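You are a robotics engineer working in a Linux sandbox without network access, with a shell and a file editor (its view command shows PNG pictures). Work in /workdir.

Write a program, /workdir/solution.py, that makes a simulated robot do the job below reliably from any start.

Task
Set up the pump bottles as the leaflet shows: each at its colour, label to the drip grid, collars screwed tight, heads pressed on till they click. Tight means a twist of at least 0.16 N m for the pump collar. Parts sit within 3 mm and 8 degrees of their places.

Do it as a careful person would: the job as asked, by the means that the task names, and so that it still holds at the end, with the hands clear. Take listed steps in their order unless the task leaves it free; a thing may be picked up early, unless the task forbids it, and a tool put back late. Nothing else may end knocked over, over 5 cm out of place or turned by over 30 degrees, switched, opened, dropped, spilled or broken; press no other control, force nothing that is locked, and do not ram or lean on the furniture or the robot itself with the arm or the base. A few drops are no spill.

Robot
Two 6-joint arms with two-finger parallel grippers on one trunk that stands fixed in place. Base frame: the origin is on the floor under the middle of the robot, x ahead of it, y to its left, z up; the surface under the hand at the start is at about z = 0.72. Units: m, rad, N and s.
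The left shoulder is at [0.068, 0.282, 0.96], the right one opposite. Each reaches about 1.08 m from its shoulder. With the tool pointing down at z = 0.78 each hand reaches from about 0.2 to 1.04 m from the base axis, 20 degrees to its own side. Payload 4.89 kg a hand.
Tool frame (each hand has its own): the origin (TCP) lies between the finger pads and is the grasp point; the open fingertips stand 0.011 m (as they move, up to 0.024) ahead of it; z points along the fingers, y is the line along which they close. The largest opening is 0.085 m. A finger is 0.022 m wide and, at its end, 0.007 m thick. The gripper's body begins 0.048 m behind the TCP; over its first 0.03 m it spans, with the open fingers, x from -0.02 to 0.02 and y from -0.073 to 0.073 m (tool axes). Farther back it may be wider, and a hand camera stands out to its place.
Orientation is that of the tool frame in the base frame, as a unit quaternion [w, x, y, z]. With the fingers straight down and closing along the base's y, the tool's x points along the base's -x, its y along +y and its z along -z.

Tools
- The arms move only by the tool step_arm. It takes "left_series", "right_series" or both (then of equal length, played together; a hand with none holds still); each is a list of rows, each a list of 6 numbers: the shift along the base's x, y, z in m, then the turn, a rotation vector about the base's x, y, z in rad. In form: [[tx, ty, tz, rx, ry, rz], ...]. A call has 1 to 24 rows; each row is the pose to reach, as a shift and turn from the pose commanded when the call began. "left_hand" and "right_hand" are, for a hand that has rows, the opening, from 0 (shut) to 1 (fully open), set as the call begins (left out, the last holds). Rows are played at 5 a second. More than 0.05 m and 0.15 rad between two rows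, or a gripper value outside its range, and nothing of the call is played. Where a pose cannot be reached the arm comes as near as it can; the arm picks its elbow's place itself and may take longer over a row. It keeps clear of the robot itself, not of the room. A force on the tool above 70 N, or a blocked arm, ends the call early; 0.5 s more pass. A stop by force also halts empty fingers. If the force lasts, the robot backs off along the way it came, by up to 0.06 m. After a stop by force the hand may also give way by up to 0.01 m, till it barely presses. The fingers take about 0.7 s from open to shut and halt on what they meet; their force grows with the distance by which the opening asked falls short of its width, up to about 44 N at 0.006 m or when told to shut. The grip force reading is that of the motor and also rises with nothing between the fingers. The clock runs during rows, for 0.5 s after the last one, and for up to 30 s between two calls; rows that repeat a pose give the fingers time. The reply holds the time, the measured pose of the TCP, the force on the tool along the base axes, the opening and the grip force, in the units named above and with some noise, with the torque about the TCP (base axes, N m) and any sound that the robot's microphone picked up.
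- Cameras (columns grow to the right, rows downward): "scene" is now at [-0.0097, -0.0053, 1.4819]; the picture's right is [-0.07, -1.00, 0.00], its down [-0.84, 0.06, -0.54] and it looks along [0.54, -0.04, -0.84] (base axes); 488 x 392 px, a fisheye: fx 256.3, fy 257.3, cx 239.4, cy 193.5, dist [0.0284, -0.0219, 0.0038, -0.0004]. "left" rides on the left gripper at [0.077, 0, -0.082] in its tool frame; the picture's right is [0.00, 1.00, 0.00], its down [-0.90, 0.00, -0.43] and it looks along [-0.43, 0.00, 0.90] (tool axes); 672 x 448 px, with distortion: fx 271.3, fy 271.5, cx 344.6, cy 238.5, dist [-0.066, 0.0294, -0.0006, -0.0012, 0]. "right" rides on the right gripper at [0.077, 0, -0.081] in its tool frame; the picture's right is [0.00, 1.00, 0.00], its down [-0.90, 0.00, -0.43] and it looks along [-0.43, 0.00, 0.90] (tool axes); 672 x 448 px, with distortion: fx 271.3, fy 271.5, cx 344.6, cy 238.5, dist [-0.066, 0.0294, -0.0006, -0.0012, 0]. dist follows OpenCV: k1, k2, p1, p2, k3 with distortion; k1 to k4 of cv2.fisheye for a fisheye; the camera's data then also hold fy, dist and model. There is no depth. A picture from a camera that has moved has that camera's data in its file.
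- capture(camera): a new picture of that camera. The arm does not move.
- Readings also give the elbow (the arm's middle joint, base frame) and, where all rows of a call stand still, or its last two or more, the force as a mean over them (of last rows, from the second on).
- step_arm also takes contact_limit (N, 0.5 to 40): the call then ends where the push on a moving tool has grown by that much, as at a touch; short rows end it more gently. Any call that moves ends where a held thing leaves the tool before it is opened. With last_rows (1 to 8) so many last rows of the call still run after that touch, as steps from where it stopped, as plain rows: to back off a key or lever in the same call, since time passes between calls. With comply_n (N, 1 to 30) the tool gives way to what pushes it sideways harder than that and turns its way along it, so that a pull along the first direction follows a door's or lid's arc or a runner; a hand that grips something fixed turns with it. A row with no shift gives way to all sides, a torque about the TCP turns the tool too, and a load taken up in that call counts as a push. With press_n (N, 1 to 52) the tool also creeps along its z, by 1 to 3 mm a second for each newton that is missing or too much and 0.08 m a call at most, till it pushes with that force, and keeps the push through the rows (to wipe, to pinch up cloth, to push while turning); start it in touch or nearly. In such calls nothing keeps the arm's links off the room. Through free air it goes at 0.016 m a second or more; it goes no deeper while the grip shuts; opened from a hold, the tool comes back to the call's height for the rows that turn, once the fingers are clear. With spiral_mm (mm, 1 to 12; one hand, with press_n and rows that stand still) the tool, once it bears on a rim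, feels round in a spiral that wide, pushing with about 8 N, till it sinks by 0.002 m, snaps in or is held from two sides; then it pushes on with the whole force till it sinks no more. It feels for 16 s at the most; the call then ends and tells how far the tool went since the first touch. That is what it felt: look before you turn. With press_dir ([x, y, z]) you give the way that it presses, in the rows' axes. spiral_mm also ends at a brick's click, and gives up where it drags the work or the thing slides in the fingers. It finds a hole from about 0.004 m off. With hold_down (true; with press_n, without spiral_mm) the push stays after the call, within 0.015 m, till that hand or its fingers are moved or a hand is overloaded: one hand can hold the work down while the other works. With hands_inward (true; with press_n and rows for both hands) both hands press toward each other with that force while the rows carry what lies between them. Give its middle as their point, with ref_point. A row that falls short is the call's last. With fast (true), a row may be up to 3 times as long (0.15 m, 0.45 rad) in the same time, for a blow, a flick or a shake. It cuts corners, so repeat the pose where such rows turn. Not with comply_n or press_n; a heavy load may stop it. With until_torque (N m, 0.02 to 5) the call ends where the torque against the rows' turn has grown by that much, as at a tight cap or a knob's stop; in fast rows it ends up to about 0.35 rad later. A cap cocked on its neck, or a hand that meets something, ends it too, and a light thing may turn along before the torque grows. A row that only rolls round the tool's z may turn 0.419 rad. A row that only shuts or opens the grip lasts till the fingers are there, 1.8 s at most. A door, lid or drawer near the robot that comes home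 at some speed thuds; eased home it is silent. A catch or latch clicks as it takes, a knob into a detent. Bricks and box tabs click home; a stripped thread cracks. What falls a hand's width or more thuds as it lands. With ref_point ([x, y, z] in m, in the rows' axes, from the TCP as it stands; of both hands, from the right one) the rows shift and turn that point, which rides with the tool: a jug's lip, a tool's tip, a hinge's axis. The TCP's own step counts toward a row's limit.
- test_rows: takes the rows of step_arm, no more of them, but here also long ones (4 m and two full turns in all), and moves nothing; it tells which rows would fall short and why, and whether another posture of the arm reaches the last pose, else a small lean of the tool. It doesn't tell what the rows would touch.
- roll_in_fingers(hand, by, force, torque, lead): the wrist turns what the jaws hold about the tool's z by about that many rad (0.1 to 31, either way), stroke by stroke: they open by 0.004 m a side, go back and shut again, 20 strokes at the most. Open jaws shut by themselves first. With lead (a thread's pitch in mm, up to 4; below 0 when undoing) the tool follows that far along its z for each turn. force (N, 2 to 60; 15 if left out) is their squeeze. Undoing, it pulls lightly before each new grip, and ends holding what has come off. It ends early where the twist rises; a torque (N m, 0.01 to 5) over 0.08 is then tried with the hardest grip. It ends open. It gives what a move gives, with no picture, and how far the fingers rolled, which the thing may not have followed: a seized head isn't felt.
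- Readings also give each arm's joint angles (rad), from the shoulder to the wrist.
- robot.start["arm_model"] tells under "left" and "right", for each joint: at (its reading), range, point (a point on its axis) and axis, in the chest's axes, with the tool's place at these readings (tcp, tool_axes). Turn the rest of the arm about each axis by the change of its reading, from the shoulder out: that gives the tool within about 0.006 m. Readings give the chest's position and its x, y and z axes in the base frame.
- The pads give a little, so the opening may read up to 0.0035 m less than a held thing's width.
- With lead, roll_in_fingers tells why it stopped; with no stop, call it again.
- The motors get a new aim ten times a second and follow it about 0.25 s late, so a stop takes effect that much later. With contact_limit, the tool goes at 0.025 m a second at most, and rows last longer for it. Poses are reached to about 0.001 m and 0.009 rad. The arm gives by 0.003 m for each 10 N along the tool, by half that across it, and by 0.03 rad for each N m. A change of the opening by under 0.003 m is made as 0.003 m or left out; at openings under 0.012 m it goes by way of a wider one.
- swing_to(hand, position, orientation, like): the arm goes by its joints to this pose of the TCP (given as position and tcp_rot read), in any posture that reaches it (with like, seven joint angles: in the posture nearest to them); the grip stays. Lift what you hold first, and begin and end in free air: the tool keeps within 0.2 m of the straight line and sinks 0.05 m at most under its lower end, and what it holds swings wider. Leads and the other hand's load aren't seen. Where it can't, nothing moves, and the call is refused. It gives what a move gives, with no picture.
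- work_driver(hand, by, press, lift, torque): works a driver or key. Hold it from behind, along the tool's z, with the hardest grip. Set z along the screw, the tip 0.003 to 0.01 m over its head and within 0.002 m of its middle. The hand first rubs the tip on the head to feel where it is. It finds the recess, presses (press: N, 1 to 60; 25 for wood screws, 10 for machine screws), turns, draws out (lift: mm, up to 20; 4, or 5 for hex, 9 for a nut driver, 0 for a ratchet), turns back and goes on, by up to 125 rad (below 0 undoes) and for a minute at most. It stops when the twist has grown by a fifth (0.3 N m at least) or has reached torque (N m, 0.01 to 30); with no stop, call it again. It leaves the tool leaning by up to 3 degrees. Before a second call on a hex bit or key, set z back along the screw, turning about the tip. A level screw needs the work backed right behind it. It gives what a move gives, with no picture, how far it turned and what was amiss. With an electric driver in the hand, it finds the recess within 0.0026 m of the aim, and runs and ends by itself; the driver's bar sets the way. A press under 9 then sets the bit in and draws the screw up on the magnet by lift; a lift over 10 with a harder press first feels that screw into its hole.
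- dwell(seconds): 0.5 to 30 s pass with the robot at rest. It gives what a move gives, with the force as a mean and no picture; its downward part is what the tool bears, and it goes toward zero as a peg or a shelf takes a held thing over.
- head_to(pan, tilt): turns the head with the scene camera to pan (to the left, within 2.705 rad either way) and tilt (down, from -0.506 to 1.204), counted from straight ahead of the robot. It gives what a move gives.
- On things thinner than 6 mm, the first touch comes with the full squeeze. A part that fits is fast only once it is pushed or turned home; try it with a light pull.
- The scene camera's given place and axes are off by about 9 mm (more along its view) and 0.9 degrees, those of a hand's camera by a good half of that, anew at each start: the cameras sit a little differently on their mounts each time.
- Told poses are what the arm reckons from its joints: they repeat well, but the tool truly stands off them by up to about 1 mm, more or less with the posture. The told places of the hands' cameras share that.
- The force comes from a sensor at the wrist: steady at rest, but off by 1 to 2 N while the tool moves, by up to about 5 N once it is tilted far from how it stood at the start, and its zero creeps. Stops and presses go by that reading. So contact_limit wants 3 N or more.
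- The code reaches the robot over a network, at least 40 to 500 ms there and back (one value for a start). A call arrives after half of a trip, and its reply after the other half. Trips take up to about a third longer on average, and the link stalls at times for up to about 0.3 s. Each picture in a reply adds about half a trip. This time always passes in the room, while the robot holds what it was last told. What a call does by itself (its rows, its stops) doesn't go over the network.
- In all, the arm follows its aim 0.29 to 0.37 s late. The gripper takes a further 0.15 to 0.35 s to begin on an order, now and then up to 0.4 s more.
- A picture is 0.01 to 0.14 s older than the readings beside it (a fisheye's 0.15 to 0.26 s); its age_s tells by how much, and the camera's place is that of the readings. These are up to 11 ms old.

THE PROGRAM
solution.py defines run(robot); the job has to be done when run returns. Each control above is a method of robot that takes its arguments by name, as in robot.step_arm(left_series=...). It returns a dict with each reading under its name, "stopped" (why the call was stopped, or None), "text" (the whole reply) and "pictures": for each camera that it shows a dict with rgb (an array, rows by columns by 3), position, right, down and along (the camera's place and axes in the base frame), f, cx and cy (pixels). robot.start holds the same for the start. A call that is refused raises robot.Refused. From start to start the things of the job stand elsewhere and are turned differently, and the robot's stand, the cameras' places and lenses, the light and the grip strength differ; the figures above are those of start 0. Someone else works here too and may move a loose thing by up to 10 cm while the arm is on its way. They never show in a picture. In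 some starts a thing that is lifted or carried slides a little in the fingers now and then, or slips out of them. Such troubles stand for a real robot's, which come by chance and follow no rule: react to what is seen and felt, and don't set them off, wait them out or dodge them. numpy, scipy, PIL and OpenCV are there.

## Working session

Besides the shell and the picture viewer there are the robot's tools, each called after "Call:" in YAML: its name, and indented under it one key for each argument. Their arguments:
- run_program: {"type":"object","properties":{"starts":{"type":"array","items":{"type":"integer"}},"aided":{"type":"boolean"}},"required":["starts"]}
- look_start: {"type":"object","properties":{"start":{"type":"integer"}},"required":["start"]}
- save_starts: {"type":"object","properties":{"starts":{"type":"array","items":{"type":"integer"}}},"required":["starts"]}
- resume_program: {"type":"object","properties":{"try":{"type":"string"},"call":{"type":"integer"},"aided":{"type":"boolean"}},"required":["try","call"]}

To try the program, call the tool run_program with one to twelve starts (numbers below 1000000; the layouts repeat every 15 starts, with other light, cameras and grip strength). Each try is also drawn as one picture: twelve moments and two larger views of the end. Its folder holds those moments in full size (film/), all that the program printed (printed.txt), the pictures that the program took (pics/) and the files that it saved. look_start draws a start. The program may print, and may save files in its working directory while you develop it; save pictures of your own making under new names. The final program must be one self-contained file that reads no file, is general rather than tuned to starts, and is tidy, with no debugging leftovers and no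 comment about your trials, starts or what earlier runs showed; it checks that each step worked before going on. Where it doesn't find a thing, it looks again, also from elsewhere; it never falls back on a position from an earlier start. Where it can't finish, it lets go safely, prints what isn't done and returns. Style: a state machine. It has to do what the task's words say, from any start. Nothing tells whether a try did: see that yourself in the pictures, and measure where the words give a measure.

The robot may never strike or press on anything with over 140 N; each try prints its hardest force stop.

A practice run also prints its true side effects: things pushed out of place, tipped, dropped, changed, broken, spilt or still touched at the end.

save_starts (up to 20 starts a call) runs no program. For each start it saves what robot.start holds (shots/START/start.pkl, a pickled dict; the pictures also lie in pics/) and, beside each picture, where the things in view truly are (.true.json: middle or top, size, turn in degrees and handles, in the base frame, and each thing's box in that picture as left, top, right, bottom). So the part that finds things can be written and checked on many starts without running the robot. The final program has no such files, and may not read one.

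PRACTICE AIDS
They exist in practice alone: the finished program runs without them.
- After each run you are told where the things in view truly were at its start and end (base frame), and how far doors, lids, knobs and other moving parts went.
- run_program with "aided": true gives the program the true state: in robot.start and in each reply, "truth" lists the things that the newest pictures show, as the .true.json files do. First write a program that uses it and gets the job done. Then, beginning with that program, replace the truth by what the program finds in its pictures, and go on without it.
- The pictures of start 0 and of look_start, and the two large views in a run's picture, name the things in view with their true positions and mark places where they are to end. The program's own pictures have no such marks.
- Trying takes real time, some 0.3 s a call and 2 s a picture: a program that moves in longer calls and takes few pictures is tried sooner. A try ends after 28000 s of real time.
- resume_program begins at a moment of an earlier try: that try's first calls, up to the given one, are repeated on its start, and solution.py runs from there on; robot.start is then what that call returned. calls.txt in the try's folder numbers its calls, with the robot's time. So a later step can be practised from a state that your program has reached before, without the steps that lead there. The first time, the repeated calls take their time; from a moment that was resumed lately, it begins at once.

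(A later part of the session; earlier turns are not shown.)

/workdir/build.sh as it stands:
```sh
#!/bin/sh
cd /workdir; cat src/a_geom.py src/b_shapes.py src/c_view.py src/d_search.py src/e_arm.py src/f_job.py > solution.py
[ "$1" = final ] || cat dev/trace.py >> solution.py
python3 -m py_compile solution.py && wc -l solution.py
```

```bash
cd /workdir && cat dev/mont.py; cat dev/seg.sh; ls runs/052_start103/pics/*.png | tr '\n' ' ' | sed 's#runs/052_start103/pics/##g'; ls runs/052_start103/film; cat runs/052_start103/pics/077_left.json
```

```text
import sys,glob
from PIL import Image, ImageDraw
def mont(files,out,cols=2,scale=1.0,crop=None):
    ims=[]
    for f in files:
        im=Image.open(f).convert('RGB')
        if crop: im=im.crop(crop)
        im=im.resize((int(im.width*scale),int(im.height*scale)),Image.LANCZOS)
        ImageDraw.Draw(im).text((3,3),'/'.join(f.split('/')[-3:]).replace('pics/',''),fill=(255,0,255)); ims.append(im)
    w=max(i.width for i in ims); h=max(i.height for i in ims)
    W=Image.new('RGB',(w*cols,h*((len(ims)+cols-1)//cols)))
    for k,i in enumerate(ims): W.paste(i,((k%cols)*w,(k//cols)*h))
    W.save(out)
if __name__=='__main__':
    out,cols,scale=sys.argv[1],int(sys.argv[2]),float(sys.argv[3]); fs=sys.argv[4:]
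    crop=None
    if fs[0].startswith('crop='): crop=tuple(map(int,fs[0][5:].split(','))); fs=fs[1:]
    mont(fs,out,cols,scale,crop)
#!/bin/sh
# seg.sh RUN 'start regex' [n-th match] [lines]
awk -v pat="$2" -v n="${3:-1}" '$0~pat{c++} c>=n' runs/$1/trace.txt | sed 's/; the commanded.*//; s/stopped in row [0-9]* : //' | cut -c1-${5:-150} | head -${4:-50}
000_left.png 000_right.png 000_scene.png 004_left.png 006_left.png 009_left.png 011_left.png 014_left.png 016_left.png 019_left.png 021_left.png 024_left.png 026_left.png 029_left.png 032_left.png 039_left.png 042_left.png 050_left.png 052_left.png 055_left.png 061_left.png 063_left.png 072_left.png 075_left.png 077_left.png 083_left.png 086_left.png 094_left.png 096_left.png 099_left.png 107_left.png 109_left.png 111_left.png 115_left.png 117_left.png 119_left.png 123_left.png 125_left.png 127_left.png 129_left.png 132_left.png 134_left.png 137_left.png 139_left.png 141_left.png 144_left.png 146_left.png 148_left.png 150_left.png 152_left.png 154_left.png 157_left.png 159_left.png 161_left.png 164_left.png 166_left.png 168_left.png 170_left.png 172_left.png 174_left.png 177_left.png 179_left.png 181_left.png 185_left.png 187_left.png 189_left.png 191_left.png 193_left.png 195_left.png 198_left.png 200_left.png 202_left.png 205_left.png 207_left.png 209_left.png 211_left.png 213_left.png 215_left.png 218_left.png 220_left.png 222_left.png 00_0s.png
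01_23s.png
02_83s.png
03_108s.png
04_128s.png
05_155s.png
06_186s.png
07_225s.png
08_319s.png
09_483s.png
10_630s.png
11_754s.png
{"position": [0.8637, 0.315, 0.9293], "right": [0.0898, 0.996, 0.0011], "down": [0.6979, -0.0638, 0.7134], "along": [0.7105, -0.0633, -0.7008], "f": 271.3, "cx": 344.6, "cy": 238.5, "fy": 271.5, "dist": [-0.066, 0.0294, -0.0006, -0.0012, 0], "model": "radial", "age_s": 0.046}
```

```bash
cd /workdir && ./build.sh && wc -l solution.py
```

```text
2141 solution.py
2141 solution.py
```

Call:
run_program:
  starts: [103,106,111]

```text
start 103: the program ran to its end; ended at 1044 s after 458 calls; force stops 0; side effects: none; picture: runs/053_start103/film.png
truly, at the start (base frame, m): bamboo bottle stand middle [0.71, 0.115, 0.74], turned -115.0 degrees; teal bottle middle [0.975, 0.304, 0.781], turned -135.0 degrees; pump insert middle [0.568, -0.101, 0.786], turned -135.0 degrees; orange bottle middle [0.924, 0.253, 0.781], turned -135.0 degrees; pump insert middle [0.522, -0.147, 0.786], turned -135.0 degrees; purple bottle middle [1.026, 0.356, 0.781], turned -135.0 degrees; pump insert middle [0.476, -0.193, 0.786], turned -135.0 degrees; drip grid middle [0.889, 0.389, 0.731], turned -135.0 degrees; pump collar middle [0.506, -0.035, 0.732], turned -135.0 degrees; pump head middle [0.45, 0.021, 0.733], turned -135.0 degrees; pump collar middle [0.458, -0.083, 0.732], turned -135.0 degrees; pump head middle [0.402, -0.027, 0.733], turned -135.0 degrees; pump collar middle [0.41, -0.132, 0.732], turned -135.0 degrees; pump head middle [0.354, -0.075, 0.733], turned -135.0 degrees; pump parts tray middle [0.462, -0.087, 0.766], turned -135.0 degrees; pump bottle leaflet middle [0.884, -0.097, 0.853], turned -130.0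 degrees
truly, at the end (base frame, m): bamboo bottle stand middle [0.71, 0.115, 0.74], turned -115.0 degrees; teal bottle middle [0.771, 0.17, 0.789], turned -117.0 degrees; pump insert middle [0.771, 0.17, 0.819], turned -143.0 degrees; orange bottle middle [0.739, 0.102, 0.789], turned -117.0 degrees; pump insert middle [0.74, 0.101, 0.819], turned -116.0 degrees; purple bottle middle [0.708, 0.034, 0.789], turned -117.0 degrees; pump insert middle [0.708, 0.033, 0.819], turned -120.0 degrees; drip grid middle [0.672, 0.134, 0.739], turned -115.0 degrees; pump collar middle [0.771, 0.17, 0.842], turned -140.0 degrees; pump head middle [0.762, 0.174, 0.877], turned -117.0 degrees; pump collar middle [0.739, 0.102, 0.842], turned -124.0 degrees; pump head middle [0.731, 0.106, 0.878], turned -117.0 degrees; pump collar middle [0.708, 0.034, 0.842], turned -125.0 degrees; pump head middle [0.699, 0.038, 0.877], turned -117.0 degrees; pump bottle leaflet middle [0.884, -0.097, 0.853], turned -130.0 degrees; pump parts tray middle [0.462, -0.087, 0.766], turned -135.0 degrees
The pump bottles are set up.

start 106: the program ran to its end; ended at 1135 s after 508 calls; force stops 0; side effects: none; picture: runs/053_start106/film.png
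truly, at the start (base frame, m): bamboo bottle stand middle [0.684, 0.075, 0.74], turned -117.0 degrees; teal bottle middle [0.966, 0.251, 0.781], turned -134.0 degrees; pump insert middle [0.603, -0.136, 0.786], turned -135.0 degrees; orange bottle middle [0.916, 0.199, 0.781], turned -134.0 degrees; pump insert middle [0.557, -0.182, 0.786], turned -135.0 degrees; purple bottle middle [1.016, 0.304, 0.781], turned -134.0 degrees; pump insert middle [0.511, -0.228, 0.786], turned -135.0 degrees; drip grid middle [0.905, 0.334, 0.731], turned 44.0 degrees; pump collar middle [0.542, -0.071, 0.732], turned -135.0 degrees; pump head middle [0.485, -0.014, 0.733], turned -135.0 degrees; pump collar middle [0.494, -0.119, 0.732], turned -135.0 degrees; pump head middle [0.437, -0.062, 0.733], turned -135.0 degrees; pump collar middle [0.445, -0.167, 0.732], turned -135.0 degrees; pump head middle [0.389, -0.111, 0.733], turned -135.0 degrees; pump parts tray middle [0.497, -0.122, 0.766], turned -135.0 degrees; empty bottle tray middle [0.922, 0.293, 0.728], turned -134.0 degrees
truly, at the end (base frame, m): bamboo bottle stand middle [0.684, 0.075, 0.74], turned -118.0 degrees; teal bottle middle [0.747, 0.127, 0.789], turned -119.0 degrees; pump insert middle [0.747, 0.127, 0.819], turned -131.0 degrees; orange bottle middle [0.713, 0.06, 0.789], turned -119.0 degrees; pump insert middle [0.713, 0.059, 0.819], turned -119.0 degrees; purple bottle middle [0.678, -0.007, 0.789], turned -119.0 degrees; pump insert middle [0.678, -0.007, 0.819], turned -120.0 degrees; drip grid middle [0.646, 0.095, 0.739], turned 63.0 degrees; pump collar middle [0.747, 0.127, 0.842], turned -142.0 degrees; pump head middle [0.739, 0.131, 0.877], turned -119.0 degrees; pump collar middle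 [0.713, 0.06, 0.842], turned -137.0 degrees; pump head middle [0.704, 0.065, 0.878], turned -122.0 degrees; pump collar middle [0.678, -0.007, 0.842], turned -126.0 degrees; pump head middle [0.67, -0.002, 0.877], turned -119.0 degrees; pump parts tray middle [0.497, -0.122, 0.766], turned -135.0 degrees; pump bottle leaflet middle [0.954, -0.131, 0.853], turned -128.0 degrees
The pump bottles are set up.

start 111: the program ran to its end; ended at 1122 s after 481 calls; force stops 0; side effects: none; picture: runs/053_start111/film.png
truly, at the start (base frame, m): bamboo bottle stand middle [0.724, 0.122, 0.74], turned -122.0 degrees; teal bottle middle [0.976, 0.267, 0.781], turned -138.0 degrees; pump insert middle [0.6, -0.131, 0.786], turned -133.0 degrees; orange bottle middle [0.921, 0.219, 0.781], turned -138.0 degrees; pump insert middle [0.556, -0.179, 0.786], turned -133.0 degrees; purple bottle middle [1.03, 0.316, 0.781], turned -138.0 degrees; pump insert middle [0.512, -0.227, 0.786], turned -133.0 degrees; drip grid middle [0.896, 0.357, 0.731], turned -138.0 degrees; pump collar middle [0.536, -0.068, 0.732], turned -133.0 degrees; pump head middle [0.477, -0.014, 0.733], turned -133.0 degrees; pump collar middle [0.49, -0.118, 0.732], turned -133.0 degrees; pump head middle [0.431, -0.064, 0.733], turned -133.0 degrees; pump collar middle [0.444, -0.168, 0.732], turned -133.0 degrees; pump head middle [0.385, -0.115, 0.733], turned -133.0 degrees; pump parts tray middle [0.493, -0.122, 0.766], turned -133.0 degrees; empty bottle tray middle [0.936, 0.312, 0.728], turned -138.0 degrees
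truly, at the end (base frame, m): bamboo bottle stand middle [0.724, 0.122, 0.74], turned -122.0 degrees; teal bottle middle [0.791, 0.169, 0.789], turned -124.0 degrees; pump insert middle [0.791, 0.169, 0.819], turned -138.0 degrees; orange bottle middle [0.751, 0.105, 0.789], turned -124.0 degrees; pump insert middle [0.751, 0.106, 0.819], turned -126.0 degrees; purple bottle middle [0.711, 0.042, 0.789], turned -123.0 degrees; pump insert middle [0.711, 0.042, 0.819], turned -125.0 degrees; drip grid middle [0.688, 0.145, 0.739], turned -122.0 degrees; pump collar middle [0.791, 0.169, 0.842], turned -148.0 degrees; pump head middle [0.783, 0.174, 0.877], turned -124.0 degrees; pump collar middle [0.751, 0.105, 0.842], turned -134.0 degrees; pump head middle [0.743, 0.111, 0.877], turned -125.0 degrees; pump collar middle [0.711, 0.042, 0.842], turned -117.0 degrees; pump head middle [0.703, 0.047, 0.877], turned -124.0 degrees; pump bottle leaflet middle [0.967, -0.129, 0.853], turned -132.0 degrees; pump parts tray middle [0.493, -0.122, 0.766], turned -133.0 degrees
The pump bottles are set up.
```

```bash
cd /workdir && for s in 103 106 111; do echo $s; paste -d: <(grep capture runs/052_start$s/calls.txt | awk '{print $1"@"$2}') <(ls runs/052_start$s/pics/*_left.png | sed 's#.*/##; s/_left.png//' | tail -n +2) | tr '\n' ' '; echo; done
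```

```text
103
3@7.8:004 5@11.5:006 7@15.2:009 9@18.5:011 11@22.8:014 13@27.1:016 15@36.5:019 17@40.8:021 19@44.9:024 21@49.0:026 23@83.1:029 25@90.6:032 30@101.1:039 32@107.9:042 38@120.9:050 40@125.4:052 42@128.2:055 47@138.2:061 49@144.5:063 56@159.6:072 58@164.6:075 60@167.3:077 65@177.3:083 67@185.8:086 74@201.0:094 76@207.0:096 78@209.8:099 85@225.4:107 87@230.3:109 89@235.2:111 92@265.7:115 94@270.7:117 96@275.6:119 99@304.1:123 101@307.8:125 103@311.5:127 105@314.8:129 107@319.1:132 109@323.4:134 111@359.1:137 113@364.0:139 115@368.9:141 117@393.6:144 119@397.3:146 121@401.0:148 123@404.3:150 125@408.6:152 127@412.9:154 129@448.2:157 131@453.1:159 133@458.0:161 135@483.4:164 137@487.1:166 139@490.8:168 141@494.1:170 143@498.4:172 145@502.7:174 147@536.8:177 149@541.7:179 151@546.6:181 154@575.2:185 156@579.0:187 158@582.7:189 160@586.0:191 162@590.3:193 164@594.6:195 166@630.3:198 168@635.2:200 170@640.1:202 172@665.6:205 174@669.3:207 176@673.1:209 178@676.4:211 180@680.7:213 182@685.1:215 184@720.4:218 186@725.2:220 188@730.2:222 
106
3@6.6:004 5@10.2:006 7@13.8:009 9@16.8:011 11@21.0:014 13@25.2:016 15@34.0:019 17@38.2:021 19@42.3:024 21@46.2:026 23@80.6:029 25@87.7:032 30@98.3:039 32@106.7:042 38@119.5:050 40@123.8:052 42@126.3:055 47@135.7:061 49@142.4:063 56@156.8:072 58@162.3:075 60@164.9:077 65@174.3:083 67@181.6:085 74@196.5:094 76@202.8:096 78@205.3:098 83@215.9:104 85@223.4:107 92@238.1:115 94@243.6:117 96@246.2:119 101@256.5:125 103@260.3:127 110@277.3:135 112@283.1:137 114@287.0:140 119@297.5:145 121@301.2:148 128@317.3:156 130@323.8:158 132@327.6:160 137@337.7:166 139@342.5:168 146@358.4:176 148@363.3:178 150@369.6:180 152@374.5:183 154@379.3:185 156@384.1:187 158@411.8:190 160@415.4:192 162@418.9:194 164@421.9:196 166@426.1:198 168@430.3:200 170@463.5:203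 172@467.1:205 174@470.6:207 176@473.6:209 178@477.8:211 180@482.0:213 182@515.6:216 184@519.2:218 186@522.8:220 188@525.7:222 190@529.9:224 192@534.1:226 194@567.2:229 196@571.1:231 198@574.6:233 200@577.6:235 202@581.8:237 204@586.0:239 206@619.1:242 208@622.7:244 210@626.4:246 212@629.4:248 214@633.5:250 216@637.7:252 219@664.7:256 221@670.1:258 223@675.0:260 225@679.8:262 227@698.6:265 229@702.2:267 231@705.8:269 233@709.0:271 235@713.2:273 237@717.4:275 239@750.5:278 241@754.1:280 243@757.7:282 245@760.9:284 247@765.1:286 249@769.3:288 251@802.4:291 253@806.0:293 255@809.6:295 257@812.5:297 259@816.7:299 261@820.9:301 263@845.9:304 265@852.5:306 267@857.3:308 269@862.1:310 271@891.8:313 273@895.4:315 275@898.9:317 277@902.1:319 279@906.3:321 281@910.5:323 
111
3@7.6:004 5@11.5:006 7@15.3:009 9@18.8:011 11@23.3:014 13@27.7:016 15@36.4:019 17@40.9:021 19@45.2:024 21@49.5:026 23@84.1:029 25@91.7:032 30@102.8:039 32@109.7:042 38@122.6:050 40@127.0:052 42@129.8:055 47@139.7:061 49@146.2:063 56@161.2:072 58@166.2:075 60@169.0:077 65@179.2:083 67@185.6:086 74@200.8:094 76@207.2:096 78@210.0:099 83@221.2:105 85@227.8:107 92@243.3:115 94@249.5:118 96@252.4:120 101@264.0:126 103@266.7:128 110@283.2:136 112@289.4:138 114@293.5:141 119@305.0:146 121@309.0:148 128@325.0:156 130@331.6:159 132@335.8:161 137@347.3:166 139@351.3:169 146@367.6:176 148@373.7:179 150@381.5:181 155@392.2:186 157@394.9:189 164@407.8:196 221@537.9:258 223@544.9:260 225@552.7:263 231@564.4:269 233@600.5:272 235@604.3:274 237@608.2:276 239@611.5:278 241@615.9:280 243@620.4:282 245@643.9:285 247@651.7:287 252@663.0:292 254@667.0:294 261@681.9:302 333@838.1:377 335@848.7:380 337@853.8:382 339@858.8:384 342@888.4:387 344@892.2:389 346@896.1:392 348@899.5:394 350@904.0:396 352@908.5:398 354@934.9:400 356@940.0:402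 358@945.5:405 361@968.3:408 363@972.2:410 365@976.1:412 367@979.3:414 369@983.8:416 371@988.2:418 374@1016.9:422 376@1022.0:424 378@1027.1:426 380@1062.9:428 382@1066.8:430 384@1070.6:433 386@1074.1:435 388@1078.5:437 390@1083.0:439 393@1105.1:442 395@1110.2:444 397@1115.3:446 399@1151.5:449 401@1155.4:451 403@1159.2:453 405@1162.5:455 407@1167.0:457 409@1171.4:459 411@1192.2:461 413@1197.2:463 415@1202.3:465 418@1240.1:469 420@1244.0:471 422@1247.8:473 424@1251.1:475 426@1255.5:477 428@1260.0:479 431@1283.0:482 433@1288.1:484 435@1293.2:486 437@1317.4:489 439@1321.2:491 441@1325.1:493 443@1328.5:495 445@1333.0:497 447@1337.4:499 
```

```bash
cd /workdir && P=runs/052_start103/pics; python3 dev/mont.py dev/m1.png 2 1 $P/096_left.png $P/099_left.png $P/107_left.png $P/109_left.png $P/111_left.png runs/052_start103/film/07_225s.png
```

```text
(no output)
```

View /workdir/dev/m1.png

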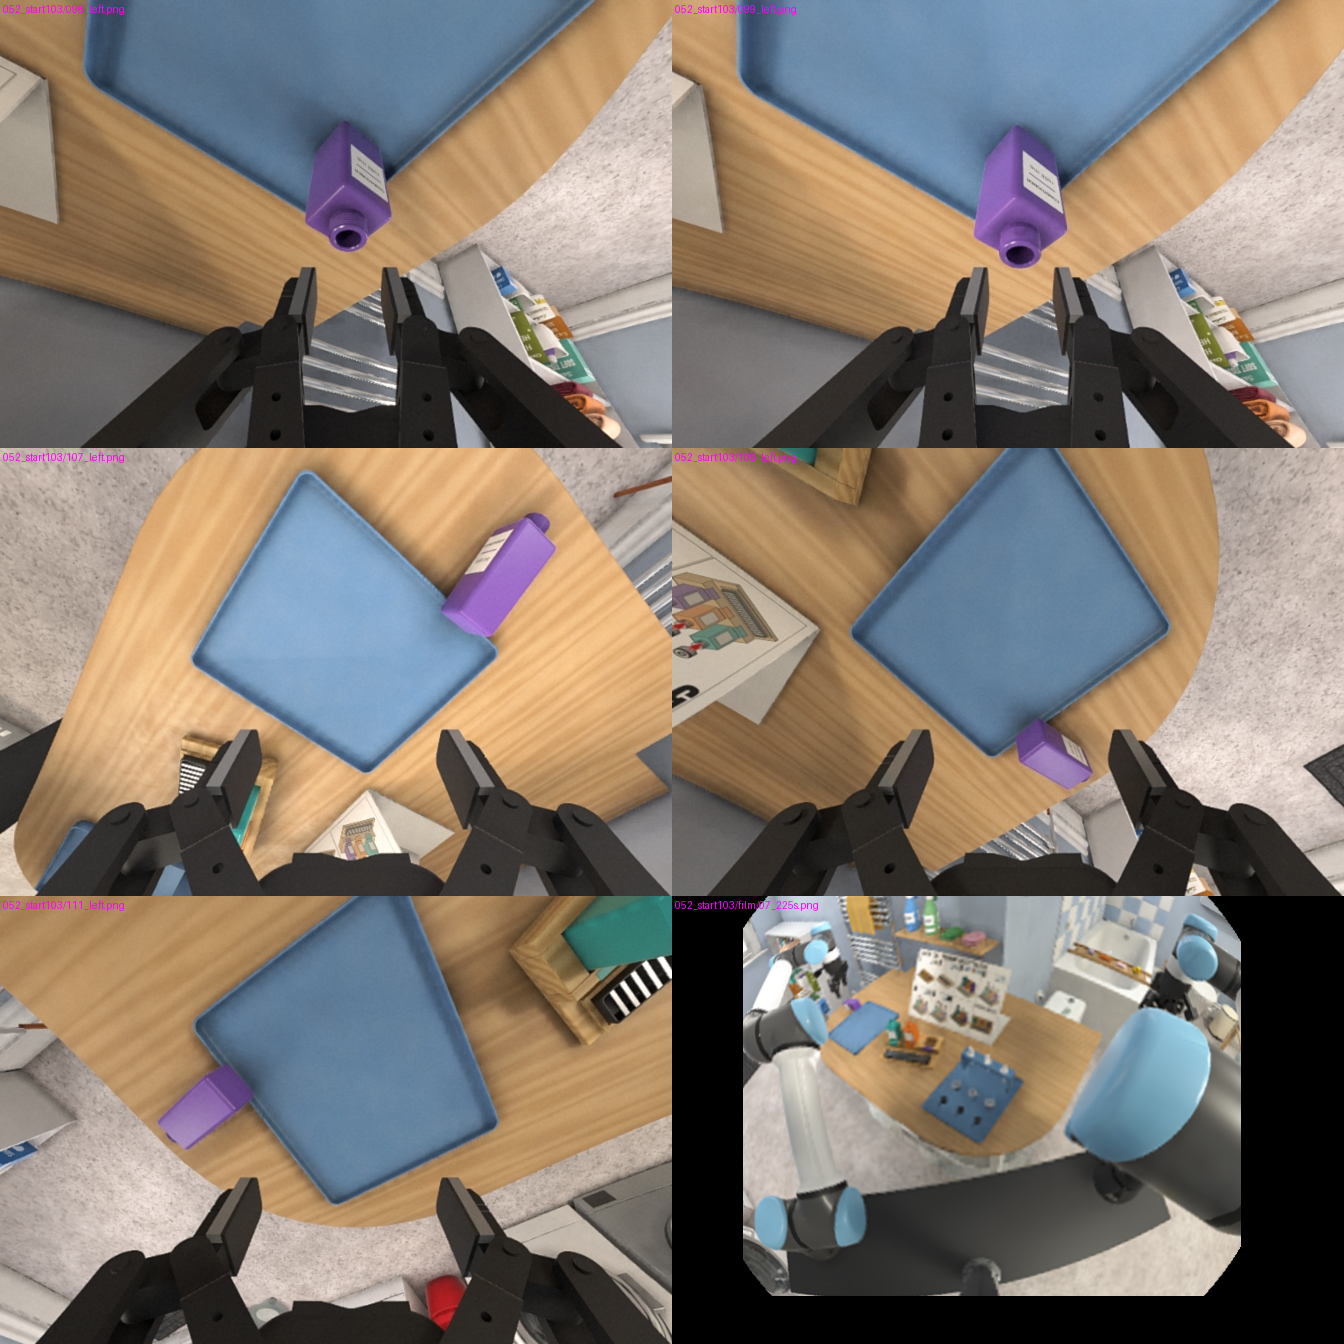

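```bash
cd /workdir && P=runs/052_start106/pics; python3 dev/mont.py dev/m1.png 2 2 crop=180,60,500,290 $P/169_left.png $P/176_left.png $P/178_left.png $P/180_left.png $P/156_left.png $P/135_left.png; cat dev/mkresume.py; cat dev/lib.py | head -60
```

```text
# mkresume.py RUN NDONE [last step]: solution.py goes on from a moment of RUN at which NDONE steps were done
exec(open('/workdir/dev/base.py').read())
run,n=sys.argv[1],int(sys.argv[2]); last=int(sys.argv[3]) if len(sys.argv)>3 else 13
m=runmount(run); T=open(f'/workdir/runs/{run}/trace.txt').read()
holes=[[float(x)/1e3 for x in h.split()] for h in re.findall(r'\[([^\]]*)\]',re.search(r'find INSERT_TOP.*',T)[0])]
os.system('/workdir/build.sh')
open('/workdir/solution.py','a').write(f'''

_park,_ch=Job.park,Job.choose
def _park2(s):
    s.arm.mount=Pose({m.p.tolist()},turn({turn_of(m.R).tolist()})); s.steps=leaflet_steps(COLOURS); s.holes=list(np.array({holes}))
    for t in s.steps[:{n}]: t.done=t.fastened=True
    s.step=s.steps[{n}]
    return State.SURVEY
Job.park=_park2
Job.choose=lambda s: State.DONE if all(t.done for t in s.steps[:{last}]) else _ch(s)
''')
import numpy as np, cv2, pickle, json
from scipy.spatial.transform import Rotation as Rot
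def q2R(q): return Rot.from_quat([q[1],q[2],q[3],q[0]]).as_matrix()
def R2q(R):
    q=Rot.from_matrix(R).as_quat(); return [q[3],q[0],q[1],q[2]]
CAM_P=np.array([0.077,0,-0.0815])
CAM_R=np.array([[0,1,0],[-0.9026,0,-0.4305],[-0.4305,0,0.9026]]).T
def tool_for_cam(pos,target,up=(0,0,1)):
    pos=np.array(pos,float); a=np.array(target,float)-pos; a/=np.linalg.norm(a)
    r=np.cross(a,np.array(up,float)); r/=np.linalg.norm(r); d=np.cross(a,r)
    R=np.stack([r,d,a],1)@CAM_R.T
    return pos-R@CAM_P,R
class Bot:
    def __init__(s,robot):
        s.r=robot; s.last=robot.start; s.log=[]
        s.cmd={h:(np.array(robot.start[h+'_position']),q2R(robot.start[h+'_tcp_rot'])) for h in('left','right')}
    def pose(s,h): return np.array(s.last[h+'_position']),q2R(s.last[h+'_tcp_rot'])
    def move(s,h,p,R=None,hand=None,step=0.045,rs=0.14,hold=1,**kw):
        p0,R0=s.cmd[h]; p=np.array(p,float); R=R0 if R is None else R
        rv=Rot.from_matrix(R@R0.T).as_rotvec()
        n=int(max(1,np.ceil(np.linalg.norm(p-p0)/step),np.ceil(np.linalg.norm(rv)/rs)))
        if n+hold>24:
            s.move(h,(p+p0)/2,Rot.from_rotvec(rv/2).as_matrix()@R0,hand,step,rs,0,**kw)
            return s.move(h,p,R,hand,step,rs,hold,**kw)
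        rows=[list(map(float,np.r_[(p-p0)*i/n,rv*i/n])) for i in range(1,n+1)]
        rows+=rows[-1:]*hold
        a={h+'_series':rows}
        if hand is not None: a[h+'_hand']=hand
        s.last=s.r.step_arm(**a,**kw)
        s.cmd[h]=(p,R)
        if s.last['stopped']: print('STOPPED',s.last['stopped']); s.cmd[h]=s.pose(h)
        e=np.linalg.norm(s.pose(h)[0]-p)
        if e>0.004: print('short',h,p,e, s.last['text'][-300:])
        return s.last
    def cap(s,c):
        return s.r.capture(camera=c)['pictures'][c]Traceback (most recent call last):
  File "/workdir/dev/mont.py", line 18, in <module>
    mont(fs,out,cols,scale,crop)
    ~~~~^^^^^^^^^^^^^^^^^^^^^^^^
  File "/workdir/dev/mont.py", line 6, in mont
    im=Image.open(f).convert('RGB')
       ~~~~~~~~~~^^^
    fp = builtins.open(filename, "rb")
FileNotFoundError: [Errno 2] No such file or directory: 'runs/052_start106/pics/169_left.png'
```

View /workdir/dev/m1.png

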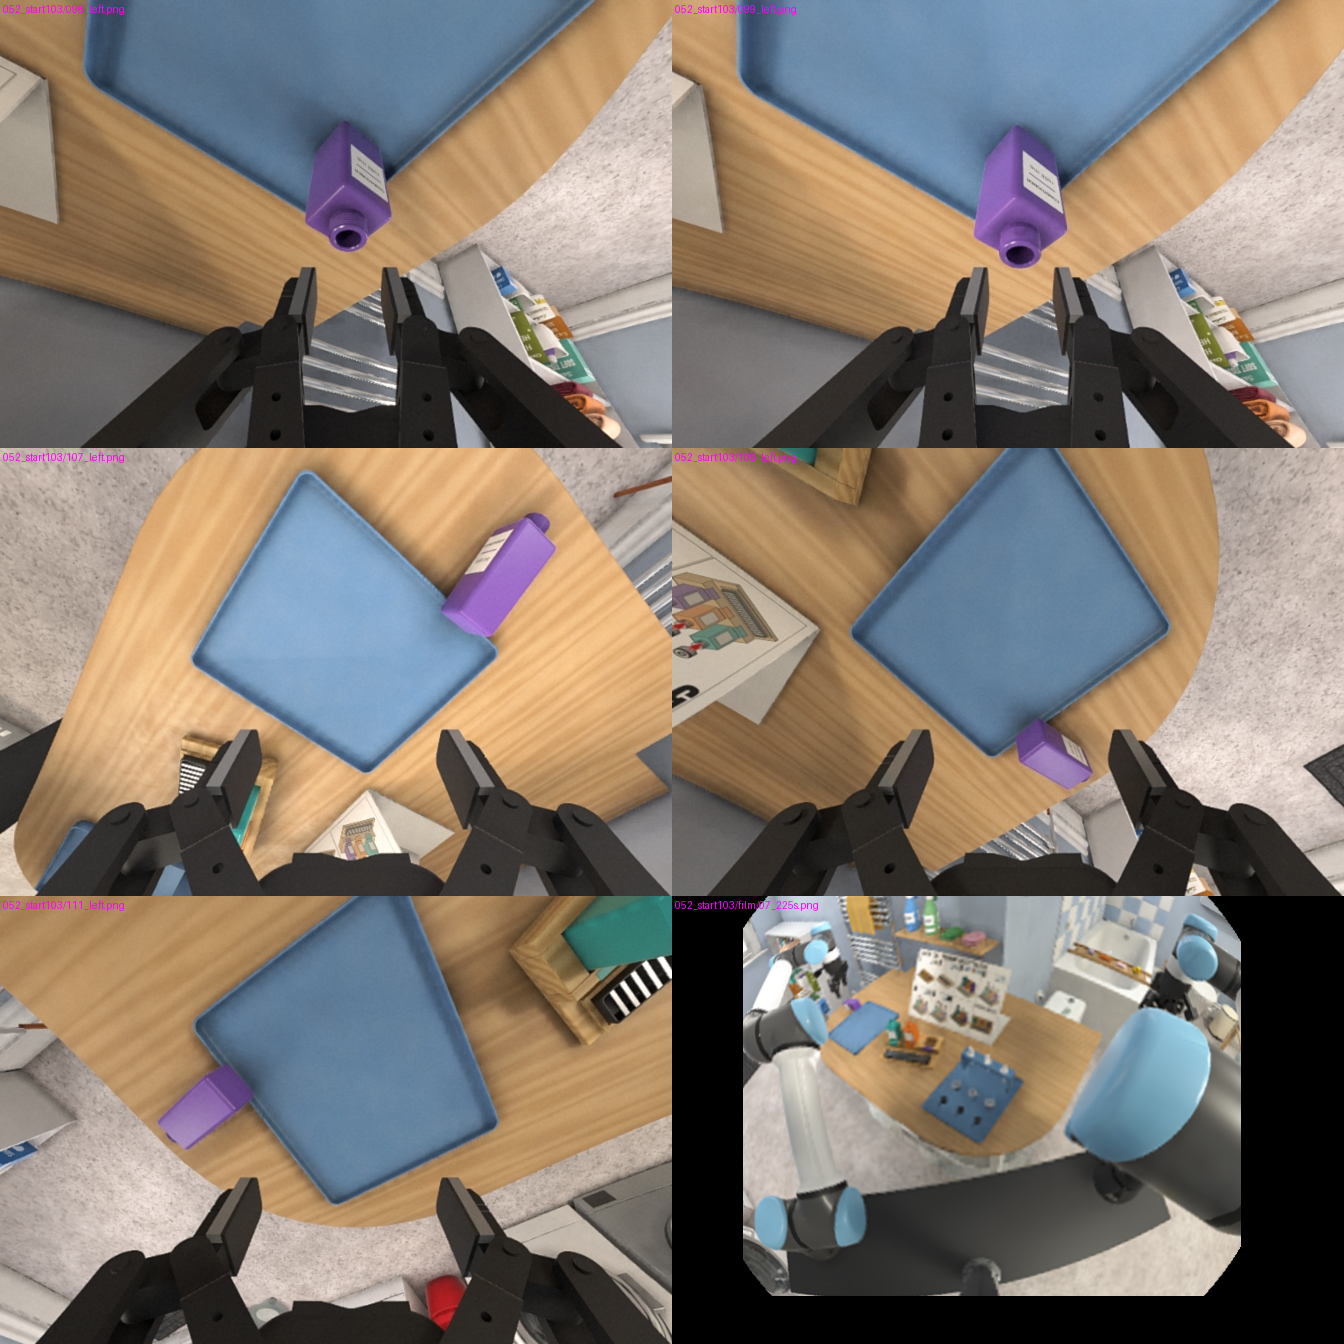

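```bash
cd /workdir && P=runs/052_start106/pics; python3 dev/mont.py dev/m2.png 2 2 crop=180,60,500,290 $P/168_left.png $P/176_left.png $P/178_left.png $P/180_left.png $P/156_left.png $P/135_left.png; cat dev/base.py; grep -h "exam INSERT" runs/05[13]_*/trace.txt runs/046_*/trace.txt | awk '{print $NF}' | sort | uniq -c | tr '\n' ' '
```

```text
import sys,glob,os,json,pickle,time
sys.path.insert(0,'/workdir/dev')
for _f in sorted(glob.glob('/workdir/src/[a-e]_*.py')): exec(open(_f).read())
from util import load,save
def fmt(p): return '%s yaw %.2f lean %.2f'%((p.p*1e3).round(2),p.yaw/DEG,p.lean/DEG)
CAM=Pose([0.07675,0,-0.0814],Rotation.from_matrix(np.array([[0,1,0],[-0.9026,0,-0.4305],[-0.4305,0,0.9026]]).T).as_matrix())
def mkview(path,mount=Pose(),w=0.085):
    v=View(load(path),mount); v.screens=[(gripper_shape(w),v.told@CAM.inverse())]; return v
def tile(ims,cols):
    h=max(i.shape[0] for i in ims); w=max(i.shape[1] for i in ims); rows=(len(ims)+cols-1)//cols
    W=np.zeros((rows*h,cols*w,3),'u1')
    for k,i in enumerate(ims): W[(k//cols)*h:(k//cols)*h+i.shape[0],(k%cols)*w:(k%cols)*w+i.shape[1]]=i
    return W
def draw(view,items,scale=3,crop=None):
    im=cv2.resize(view.rgb.astype('u1'),None,fx=scale,fy=scale,interpolation=cv2.INTER_CUBIC); allp=[]
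    for it in items:
        pts,px,nr=view.outline(it[0],it[1],it[2] if len(it)>2 else ())
        if not len(px): continue
        allp.append(px); off,st=view.find_edges(px,nr,1.5)
        for p,o,s in zip(px,off,st):
            q=(p+0.5)*scale-0.5
            cv2.circle(im,(int(q[0]*8),int(q[1]*8)),7,(0,255,0) if abs(o)<0.8 and s>7 else (255,0,0),-1,cv2.LINE_AA,3)
    if crop=='auto' and allp:
        a=np.vstack(allp); lo=np.maximum(a.min(0)-12,0).astype(int); hi=(a.max(0)+12).astype(int); crop=(*lo,*hi)
    if crop is not None and crop!='auto': im=im[crop[1]*scale:crop[3]*scale,crop[0]*scale:crop[2]*scale]
    return im
M13=Pose(np.array([-1.46,1.66,-3.3])*MM,turn(np.array([-0.18,-0.06,-0.89])*DEG))
def runpic(run,call):
    """picture file of the look with this call number in the trace"""
    d=glob.glob(f'/workdir/runs/{run}*')[0]
    looks=[int(l.split()[0][1:]) for l in open(d+'/trace.txt') if l.rstrip().endswith(' look')]
    return sorted(glob.glob(d+'/pics/*left.png'),key=lambda p:int(os.path.basename(p).split('_')[0]))[1:][looks.index(int(call))]
import re
def mount(s):
    if s==13: return M13
    mp,mR,sp,sR=pickle.load(open(f'/tmp/mo{s}.pkl','rb')); return Pose(mp,mR)
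def looks(run,pat):
    L=open(f'/workdir/runs/{run}/trace.txt').read().split('\n')
    return [[int(m.split()[0][1:]) for m in L[i+1:i+7] if m.endswith(' look')][0] for i,l in enumerate(L) if re.match(pat,l)]
def runmount(run):
    f=f'/tmp/mount_{run}.pkl'
    if not os.path.exists(f):
        L=open(glob.glob(f'/workdir/runs/{run}*')[0]+'/trace.txt').read().split('TAKE_STOCK')[0]
        V=[mkview(runpic(run,c)) for c in re.findall(r'#(\d+) look',L)][-10:]
        m=re.search(r'find STAND\+0 \S+ \[ *(\S+) +(\S+) +\S+ *\] y(\S+)',L)
        fit=calibrate_mount(V,Pose.upright(float(m[1])*MM,float(m[2])*MM,TABLE_Z,float(m[3])*DEG))
        pickle.dump((V[0].mount.p,V[0].mount.R),open(f,'wb'))
    return Pose(*pickle.load(open(f,'rb')))
      1 0.75       1 0.76       1 0.77       2 0.79       1 0.80       1 0.81       3 0.82       1 0.84       4 0.86       1 0.87       3 0.88       5 0.89       5 0.90       3 0.91       9 0.92       5 0.93       8 0.94       5 0.95       8 0.96       8 0.97       2 0.98       4 0.99 
```

View /workdir/dev/m2.png

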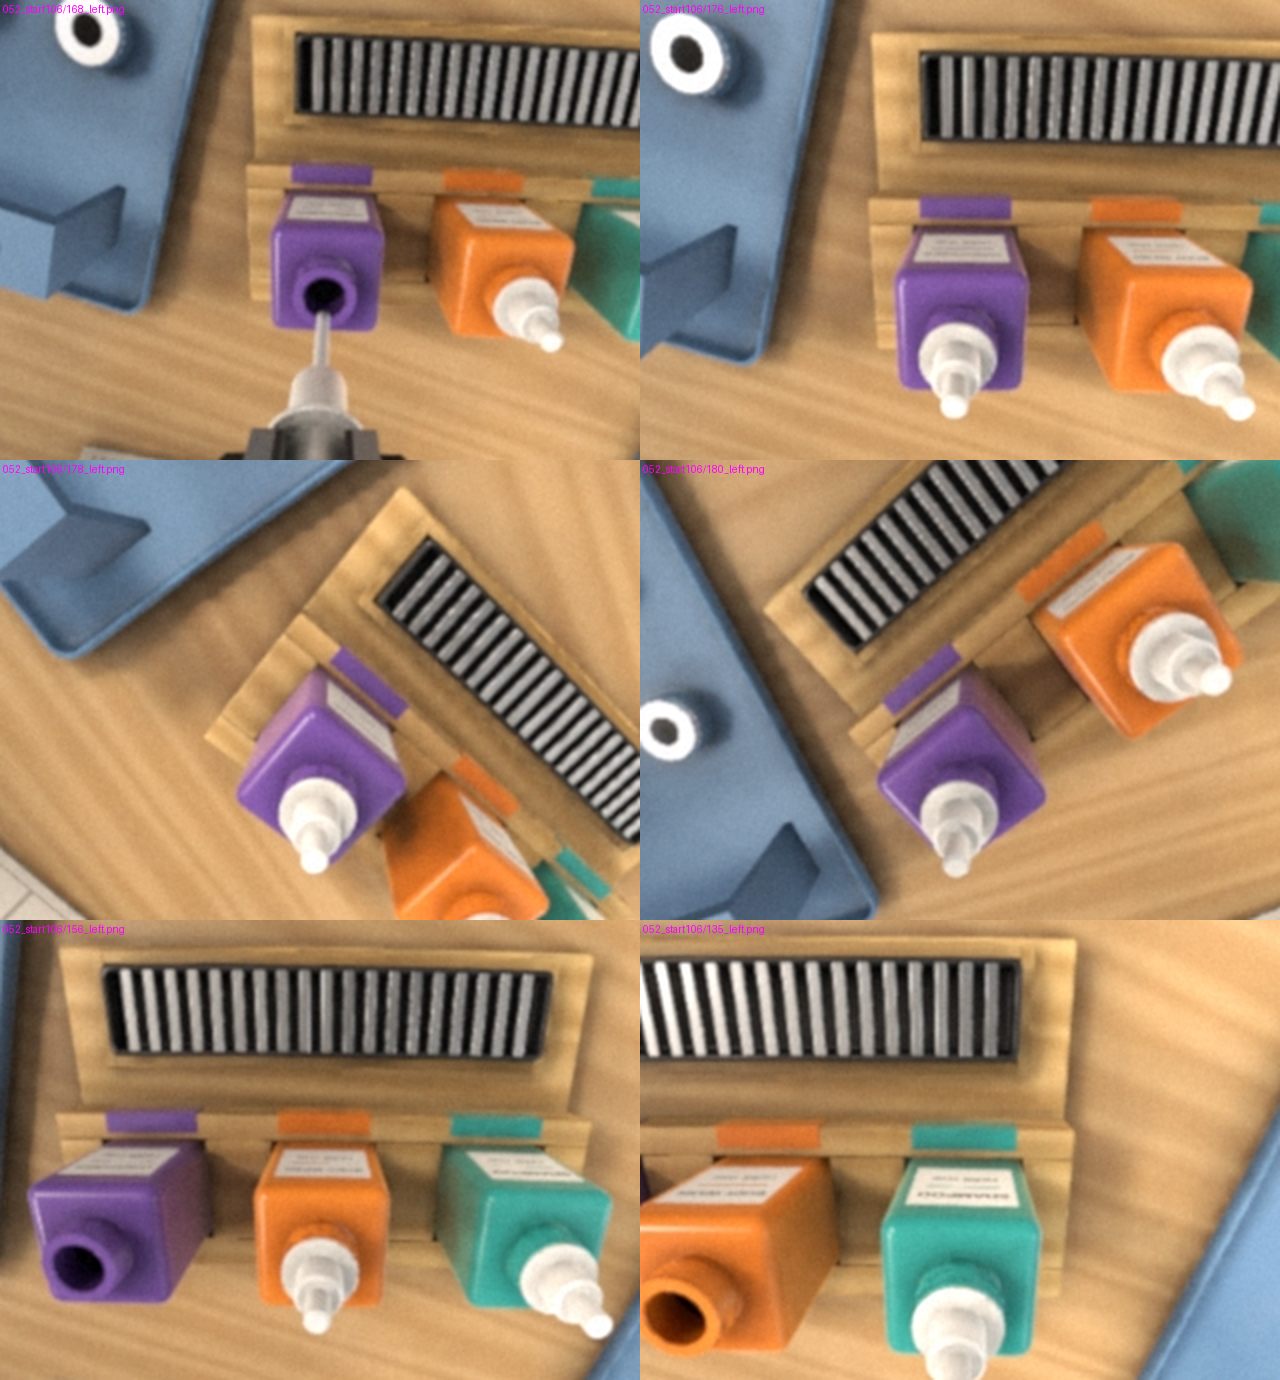

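```bash
cd /workdir && for k in GRID BOTTLE INSERT COLLAR_TOP HEAD; do echo -n "$k: "; grep -H "exam $k " runs/05[13]_*/trace.txt runs/04[0-9]_*/trace.txt | awk '{print $NF, $1}' | sed 's#runs/##; s#/trace.txt:##' | sort | head -8 | tr '\n' ' '; echo; done; grep "exam" runs/053_start106/trace.txt; grep -h "find INSERT_TOP\|find COLLAR_TOP\|find HEAD\|load " runs/053_start106/trace.txt | cut -c1-220
```

```text
GRID: 0.60 046_start47 0.63 051_start61 0.67 041_start34 0.68 045_start21 0.71 051_start55 0.75 053_start106 0.76 051_start55 0.77 040_start18 
BOTTLE: 0.75 051_start56 0.76 046_start41 0.79 040_start18 0.79 051_start57 0.80 040_start39 0.80 051_start54 0.82 040_start27 0.82 040_start39 
INSERT: 0.34 045_start21 0.40 045_start17 0.42 045_start22 0.62 045_start24 0.75 053_start106 0.76 046_start44 0.77 046_start51 0.79 046_start44 
COLLAR_TOP: 0.28 045_start16 0.37 045_start24 0.38 045_start22 0.55 051_start58 0.56 046_start46 0.56 046_start47 0.58 045_start21 0.58 053_start106 
HEAD: 0.25 045_start24 0.65 051_start55 0.67 040_start18 0.67 051_start55 0.68 040_start18 0.69 040_start18 0.71 040_start18 0.71 051_start55 
    exam GRID d [-0.1 -0.   1.5] [-0.  -0.1 -0.1] n 270 s 0.75
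    exam BOTTLE d [-0.   0.  -0.2] [-0.1  0.3 -0.4] n 227 s 0.95
    exam BOTTLE d [-0.  -0.  -0.3] [ 0.1  0.2 -0.1] n 224 s 0.92
    exam BOTTLE d [-0.  -0.  -0.5] [ 0.2  0.1 -0.4] n 227 s 0.85
    exam INSERT d [-0.1 -0.2  1.3] [ 0.2 -0.1 -0. ] n 97 s 0.75
    exam INSERT d [-0.1  0.   1.6] [ 0.  -0.1 -0. ] n 97 s 0.94
    exam INSERT d [-0.1 -0.2  2.8] [ 0.1 -0.1 -0. ] n 97 s 0.88
    exam COLLAR_TOP d [ 0.  -0.   9.5] [ 0.1  0.1 -0. ] n 64 s 0.62
    exam COLLAR_TOP d [-0.   0.   1.4] [0. 0. 0.] n 57 s 0.63
    exam COLLAR_TOP d [ 0.  -0.   9.4] [0.  0.1 0. ] n 64 s 0.81
    exam COLLAR_TOP d [-0. -0.  1.] [0. 0. 0.] n 56 s 0.80
    exam COLLAR_TOP d [-0.  -0.1  9.6] [ 0.1 -0.  -0. ] n 64 s 0.80
    exam COLLAR_TOP d [-0.  -0.   0.5] [ 0.1 -0.   0. ] n 57 s 0.58
    exam HEAD d [ 0.1  0.1 -0.3] [-0.2  0.1 -0.3] n 85 s 0.95
    exam HEAD d [ 0.1  0.2 -0.3] [-0.3  0.  -2.2] n 85 s 0.94
    exam HEAD d [0.1 0.1 0.2] [-0.1  0.1  0. ] n 85 s 0.95
    exam HEAD d [-0.  -0.1  1.1] [ 0.2 -0.  -2.2] n 85 s 0.81
    exam HEAD d [-0.1 -0.1  1.2] [ 0.1 -0.1 -4.1] n 85 s 0.82
    exam HEAD d [-0.1 -0.   0.2] [ 0.1 -0.1  0.7] n 87 s 0.80
    exam HEAD d [-0.  -0.   0.6] [ 0.  -0.1 -1. ] n 85 s 0.81
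    exam GRID d [-0.1  0.1  2.1] [ 0.1 -0.2  0. ] n 270 s 0.80
    exam HEAD d [ 0.1  0.1 -0.4] [-0.2  0.1 -2.2] n 85 s 0.93
    exam HEAD d [-0.1 -0.1  1.2] [ 0.2 -0.1 -4.2] n 85 s 0.80
    exam HEAD d [ 0.  -0.   0.4] [ 0.1 -0.1 -1.3] n 85 s 0.88
    find INSERT_TOP 1.8s [ 603.  -137.1  813.1] y0.0 l0.0 n390 s0.80 | [ 557. -183.  813.] y0.0 l0.0 n300 s0.85 | [ 511.1 -229.   812.9] y0.0 l0.0 n306 s0.81
    find COLLAR_TOP 1.3s [ 445.3 -167.1  724.1] y-0.0 l0.0 n288 s0.87 | [ 493.3 -118.8  724. ] y-0.0 l0.0 n272 s0.85 | [541.3 -71.  724. ] y-0.0 l0.0 n240 s0.91
    find HEAD 2.5s [443.7 -69.3 723.9] y-135.4 l0.0 n168 s0.97 | [ 395.5 -117.3  723.9] y-135.4 l0.0 n169 s0.95 | [491.5 -21.  724. ] y-135.0 l0.0 n170 s0.90
    load GRID d [ 0.2 -0.1 -0.2] [0.1 0.2 0.1] n 288 firm 0.82 best 0.84
    load GRID d [ 0.1  0.1 -0.1] [0.1 0.1 0. ] n 288 firm 0.81 best 0.81
    load BOTTLE d [-0.5 -0.8  0.2] [ 0.4 -0.2  0.2] n 182 firm 0.81 best 0.81
    load BOTTLE d [ 0.1 -0.2 -0. ] [0.1 0.1 0. ] n 182 firm 0.81 best 0.82
    load BOTTLE d [0.3 0.  0. ] [0.6 0.  1.6] n 182 firm 0.79 best 0.80
    load BOTTLE d [ 0.3  0.1 -0.1] [-0.   0.2 -0.1] n 182 firm 0.83 best 0.84
    load BOTTLE d [-0.6  0.2  0.3] [-0.  -0.3  0.3] n 182 firm 0.88 best 0.90
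    load BOTTLE d [ 0.3  0.1 -0. ] [-0.1  0.1 -0.1] n 182 firm 0.84 best 0.86
    find INSERT_TOP 0.1s [ 603.2 -136.8  813. ] y-120.0 l0.0 n99 s0.81
    load INSERT d [-0.2 -0.1 -0. ] [-0.2 -0.1 -0. ] n 136 firm 0.82 best 0.82
    load INSERT d [-0. -0. -0.] [-0.1  0.  -0. ] n 136 firm 0.87 best 0.88
    find INSERT_TOP 0.1s [ 557.3 -183.1  813. ] y-135.0 l0.0 n99 s0.76
    load INSERT d [ 0.7 -0.1  0.1] [ 0.1 -0.  -0. ] n 139 firm 0.86 best 0.88
    load INSERT d [ 0.  -0.1 -0. ] [ 0.1  0.  -0. ] n 139 firm 0.87 best 0.88
    find INSERT_TOP 0.1s [ 511.4 -228.9  812.9] y-135.0 l0.0 n101 s0.81
    load INSERT d [ 1.2 -0.1 -3.7] [-0.   2.6  0.2] n 137 firm 0.74 best 0.87
    load INSERT d [ 0.  0. -0.] [-0.  0.  0.] n 136 firm 0.80 best 0.82
    load INSERT d [-0. -0. -0.] [ 0.  0. -0.] n 136 firm 0.82 best 0.82
    find COLLAR_TOP 0.0s [541.7 -71.2 724. ] y-120.0 l0.0 n96 s0.89
    load COLLAR_TOP d [ 0.3 -0.   0.6] [ 0.  1. -0.] n 84 firm 0.65 best 0.85
    load COLLAR_TOP d [0. 0. 0.] [-0.   0.1  0. ] n 84 firm 0.82 best 0.82
    load COLLAR_TOP d [-0.  0.  0.] [-0.   0.1  0. ] n 84 firm 0.67 best 0.67
    find COLLAR_TOP 0.0s [ 493.6 -119.4  724. ] y-135.0 l0.0 n96 s0.85
    load COLLAR_TOP d [-1.  -0.1 -0.1] [0.  0.2 0. ] n 86 firm 0.77 best 0.77
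    load COLLAR_TOP d [-0.1  0.  -0. ] [0. 0. 0.] n 86 firm 0.80 best 0.82
    find COLLAR_TOP 0.0s [ 445.3 -167.3  724.1] y-135.0 l0.0 n96 s0.91
    load COLLAR_TOP d [ 0.4 -0.   0.6] [-0.   0.5  0. ] n 88 firm 0.69 best 0.83
    load COLLAR_TOP d [-0.  0.  0.] [ 0.  0. -0.] n 90 firm 0.82 best 0.82
    load COLLAR_TOP d [0. 0. 0.] [-0.  0. -0.] n 88 firm 0.82 best 0.82
    find HEAD 0.1s [491.6 -21.2 724. ] y-134.3 l0.0 n87 s0.78
    load HEAD d [-0.1  0.   0. ] [-0.  -0.   0.6] n 53 firm 0.89 best 0.94
    load HEAD d [-0.   0.1  0. ] [-0.   0.  -0.2] n 53 firm 0.89 best 0.96
    find HEAD 0.1s [443.5 -69.6 723.9] y-135.3 l0.0 n87 s0.83
    load HEAD d [-0.6 -0.   0.7] [-0.1 -1.1 11.1] n 51 firm 0.63 best 0.88
    load HEAD d [-0. -0. -0.] [ 0. -0. -0.] n 51 firm 0.88 best 0.88
    find HEAD 0.1s [ 395.1 -117.5  723.9] y-135.5 l0.0 n87 s0.84
    load HEAD d [ 0.4 -0.   0.1] [-0.  -0.  -0.1] n 53 firm 0.89 best 0.89
    load HEAD d [ 0.1 -0.1  0. ] [0.  0.  0.2] n 53 firm 0.85 best 0.92
```

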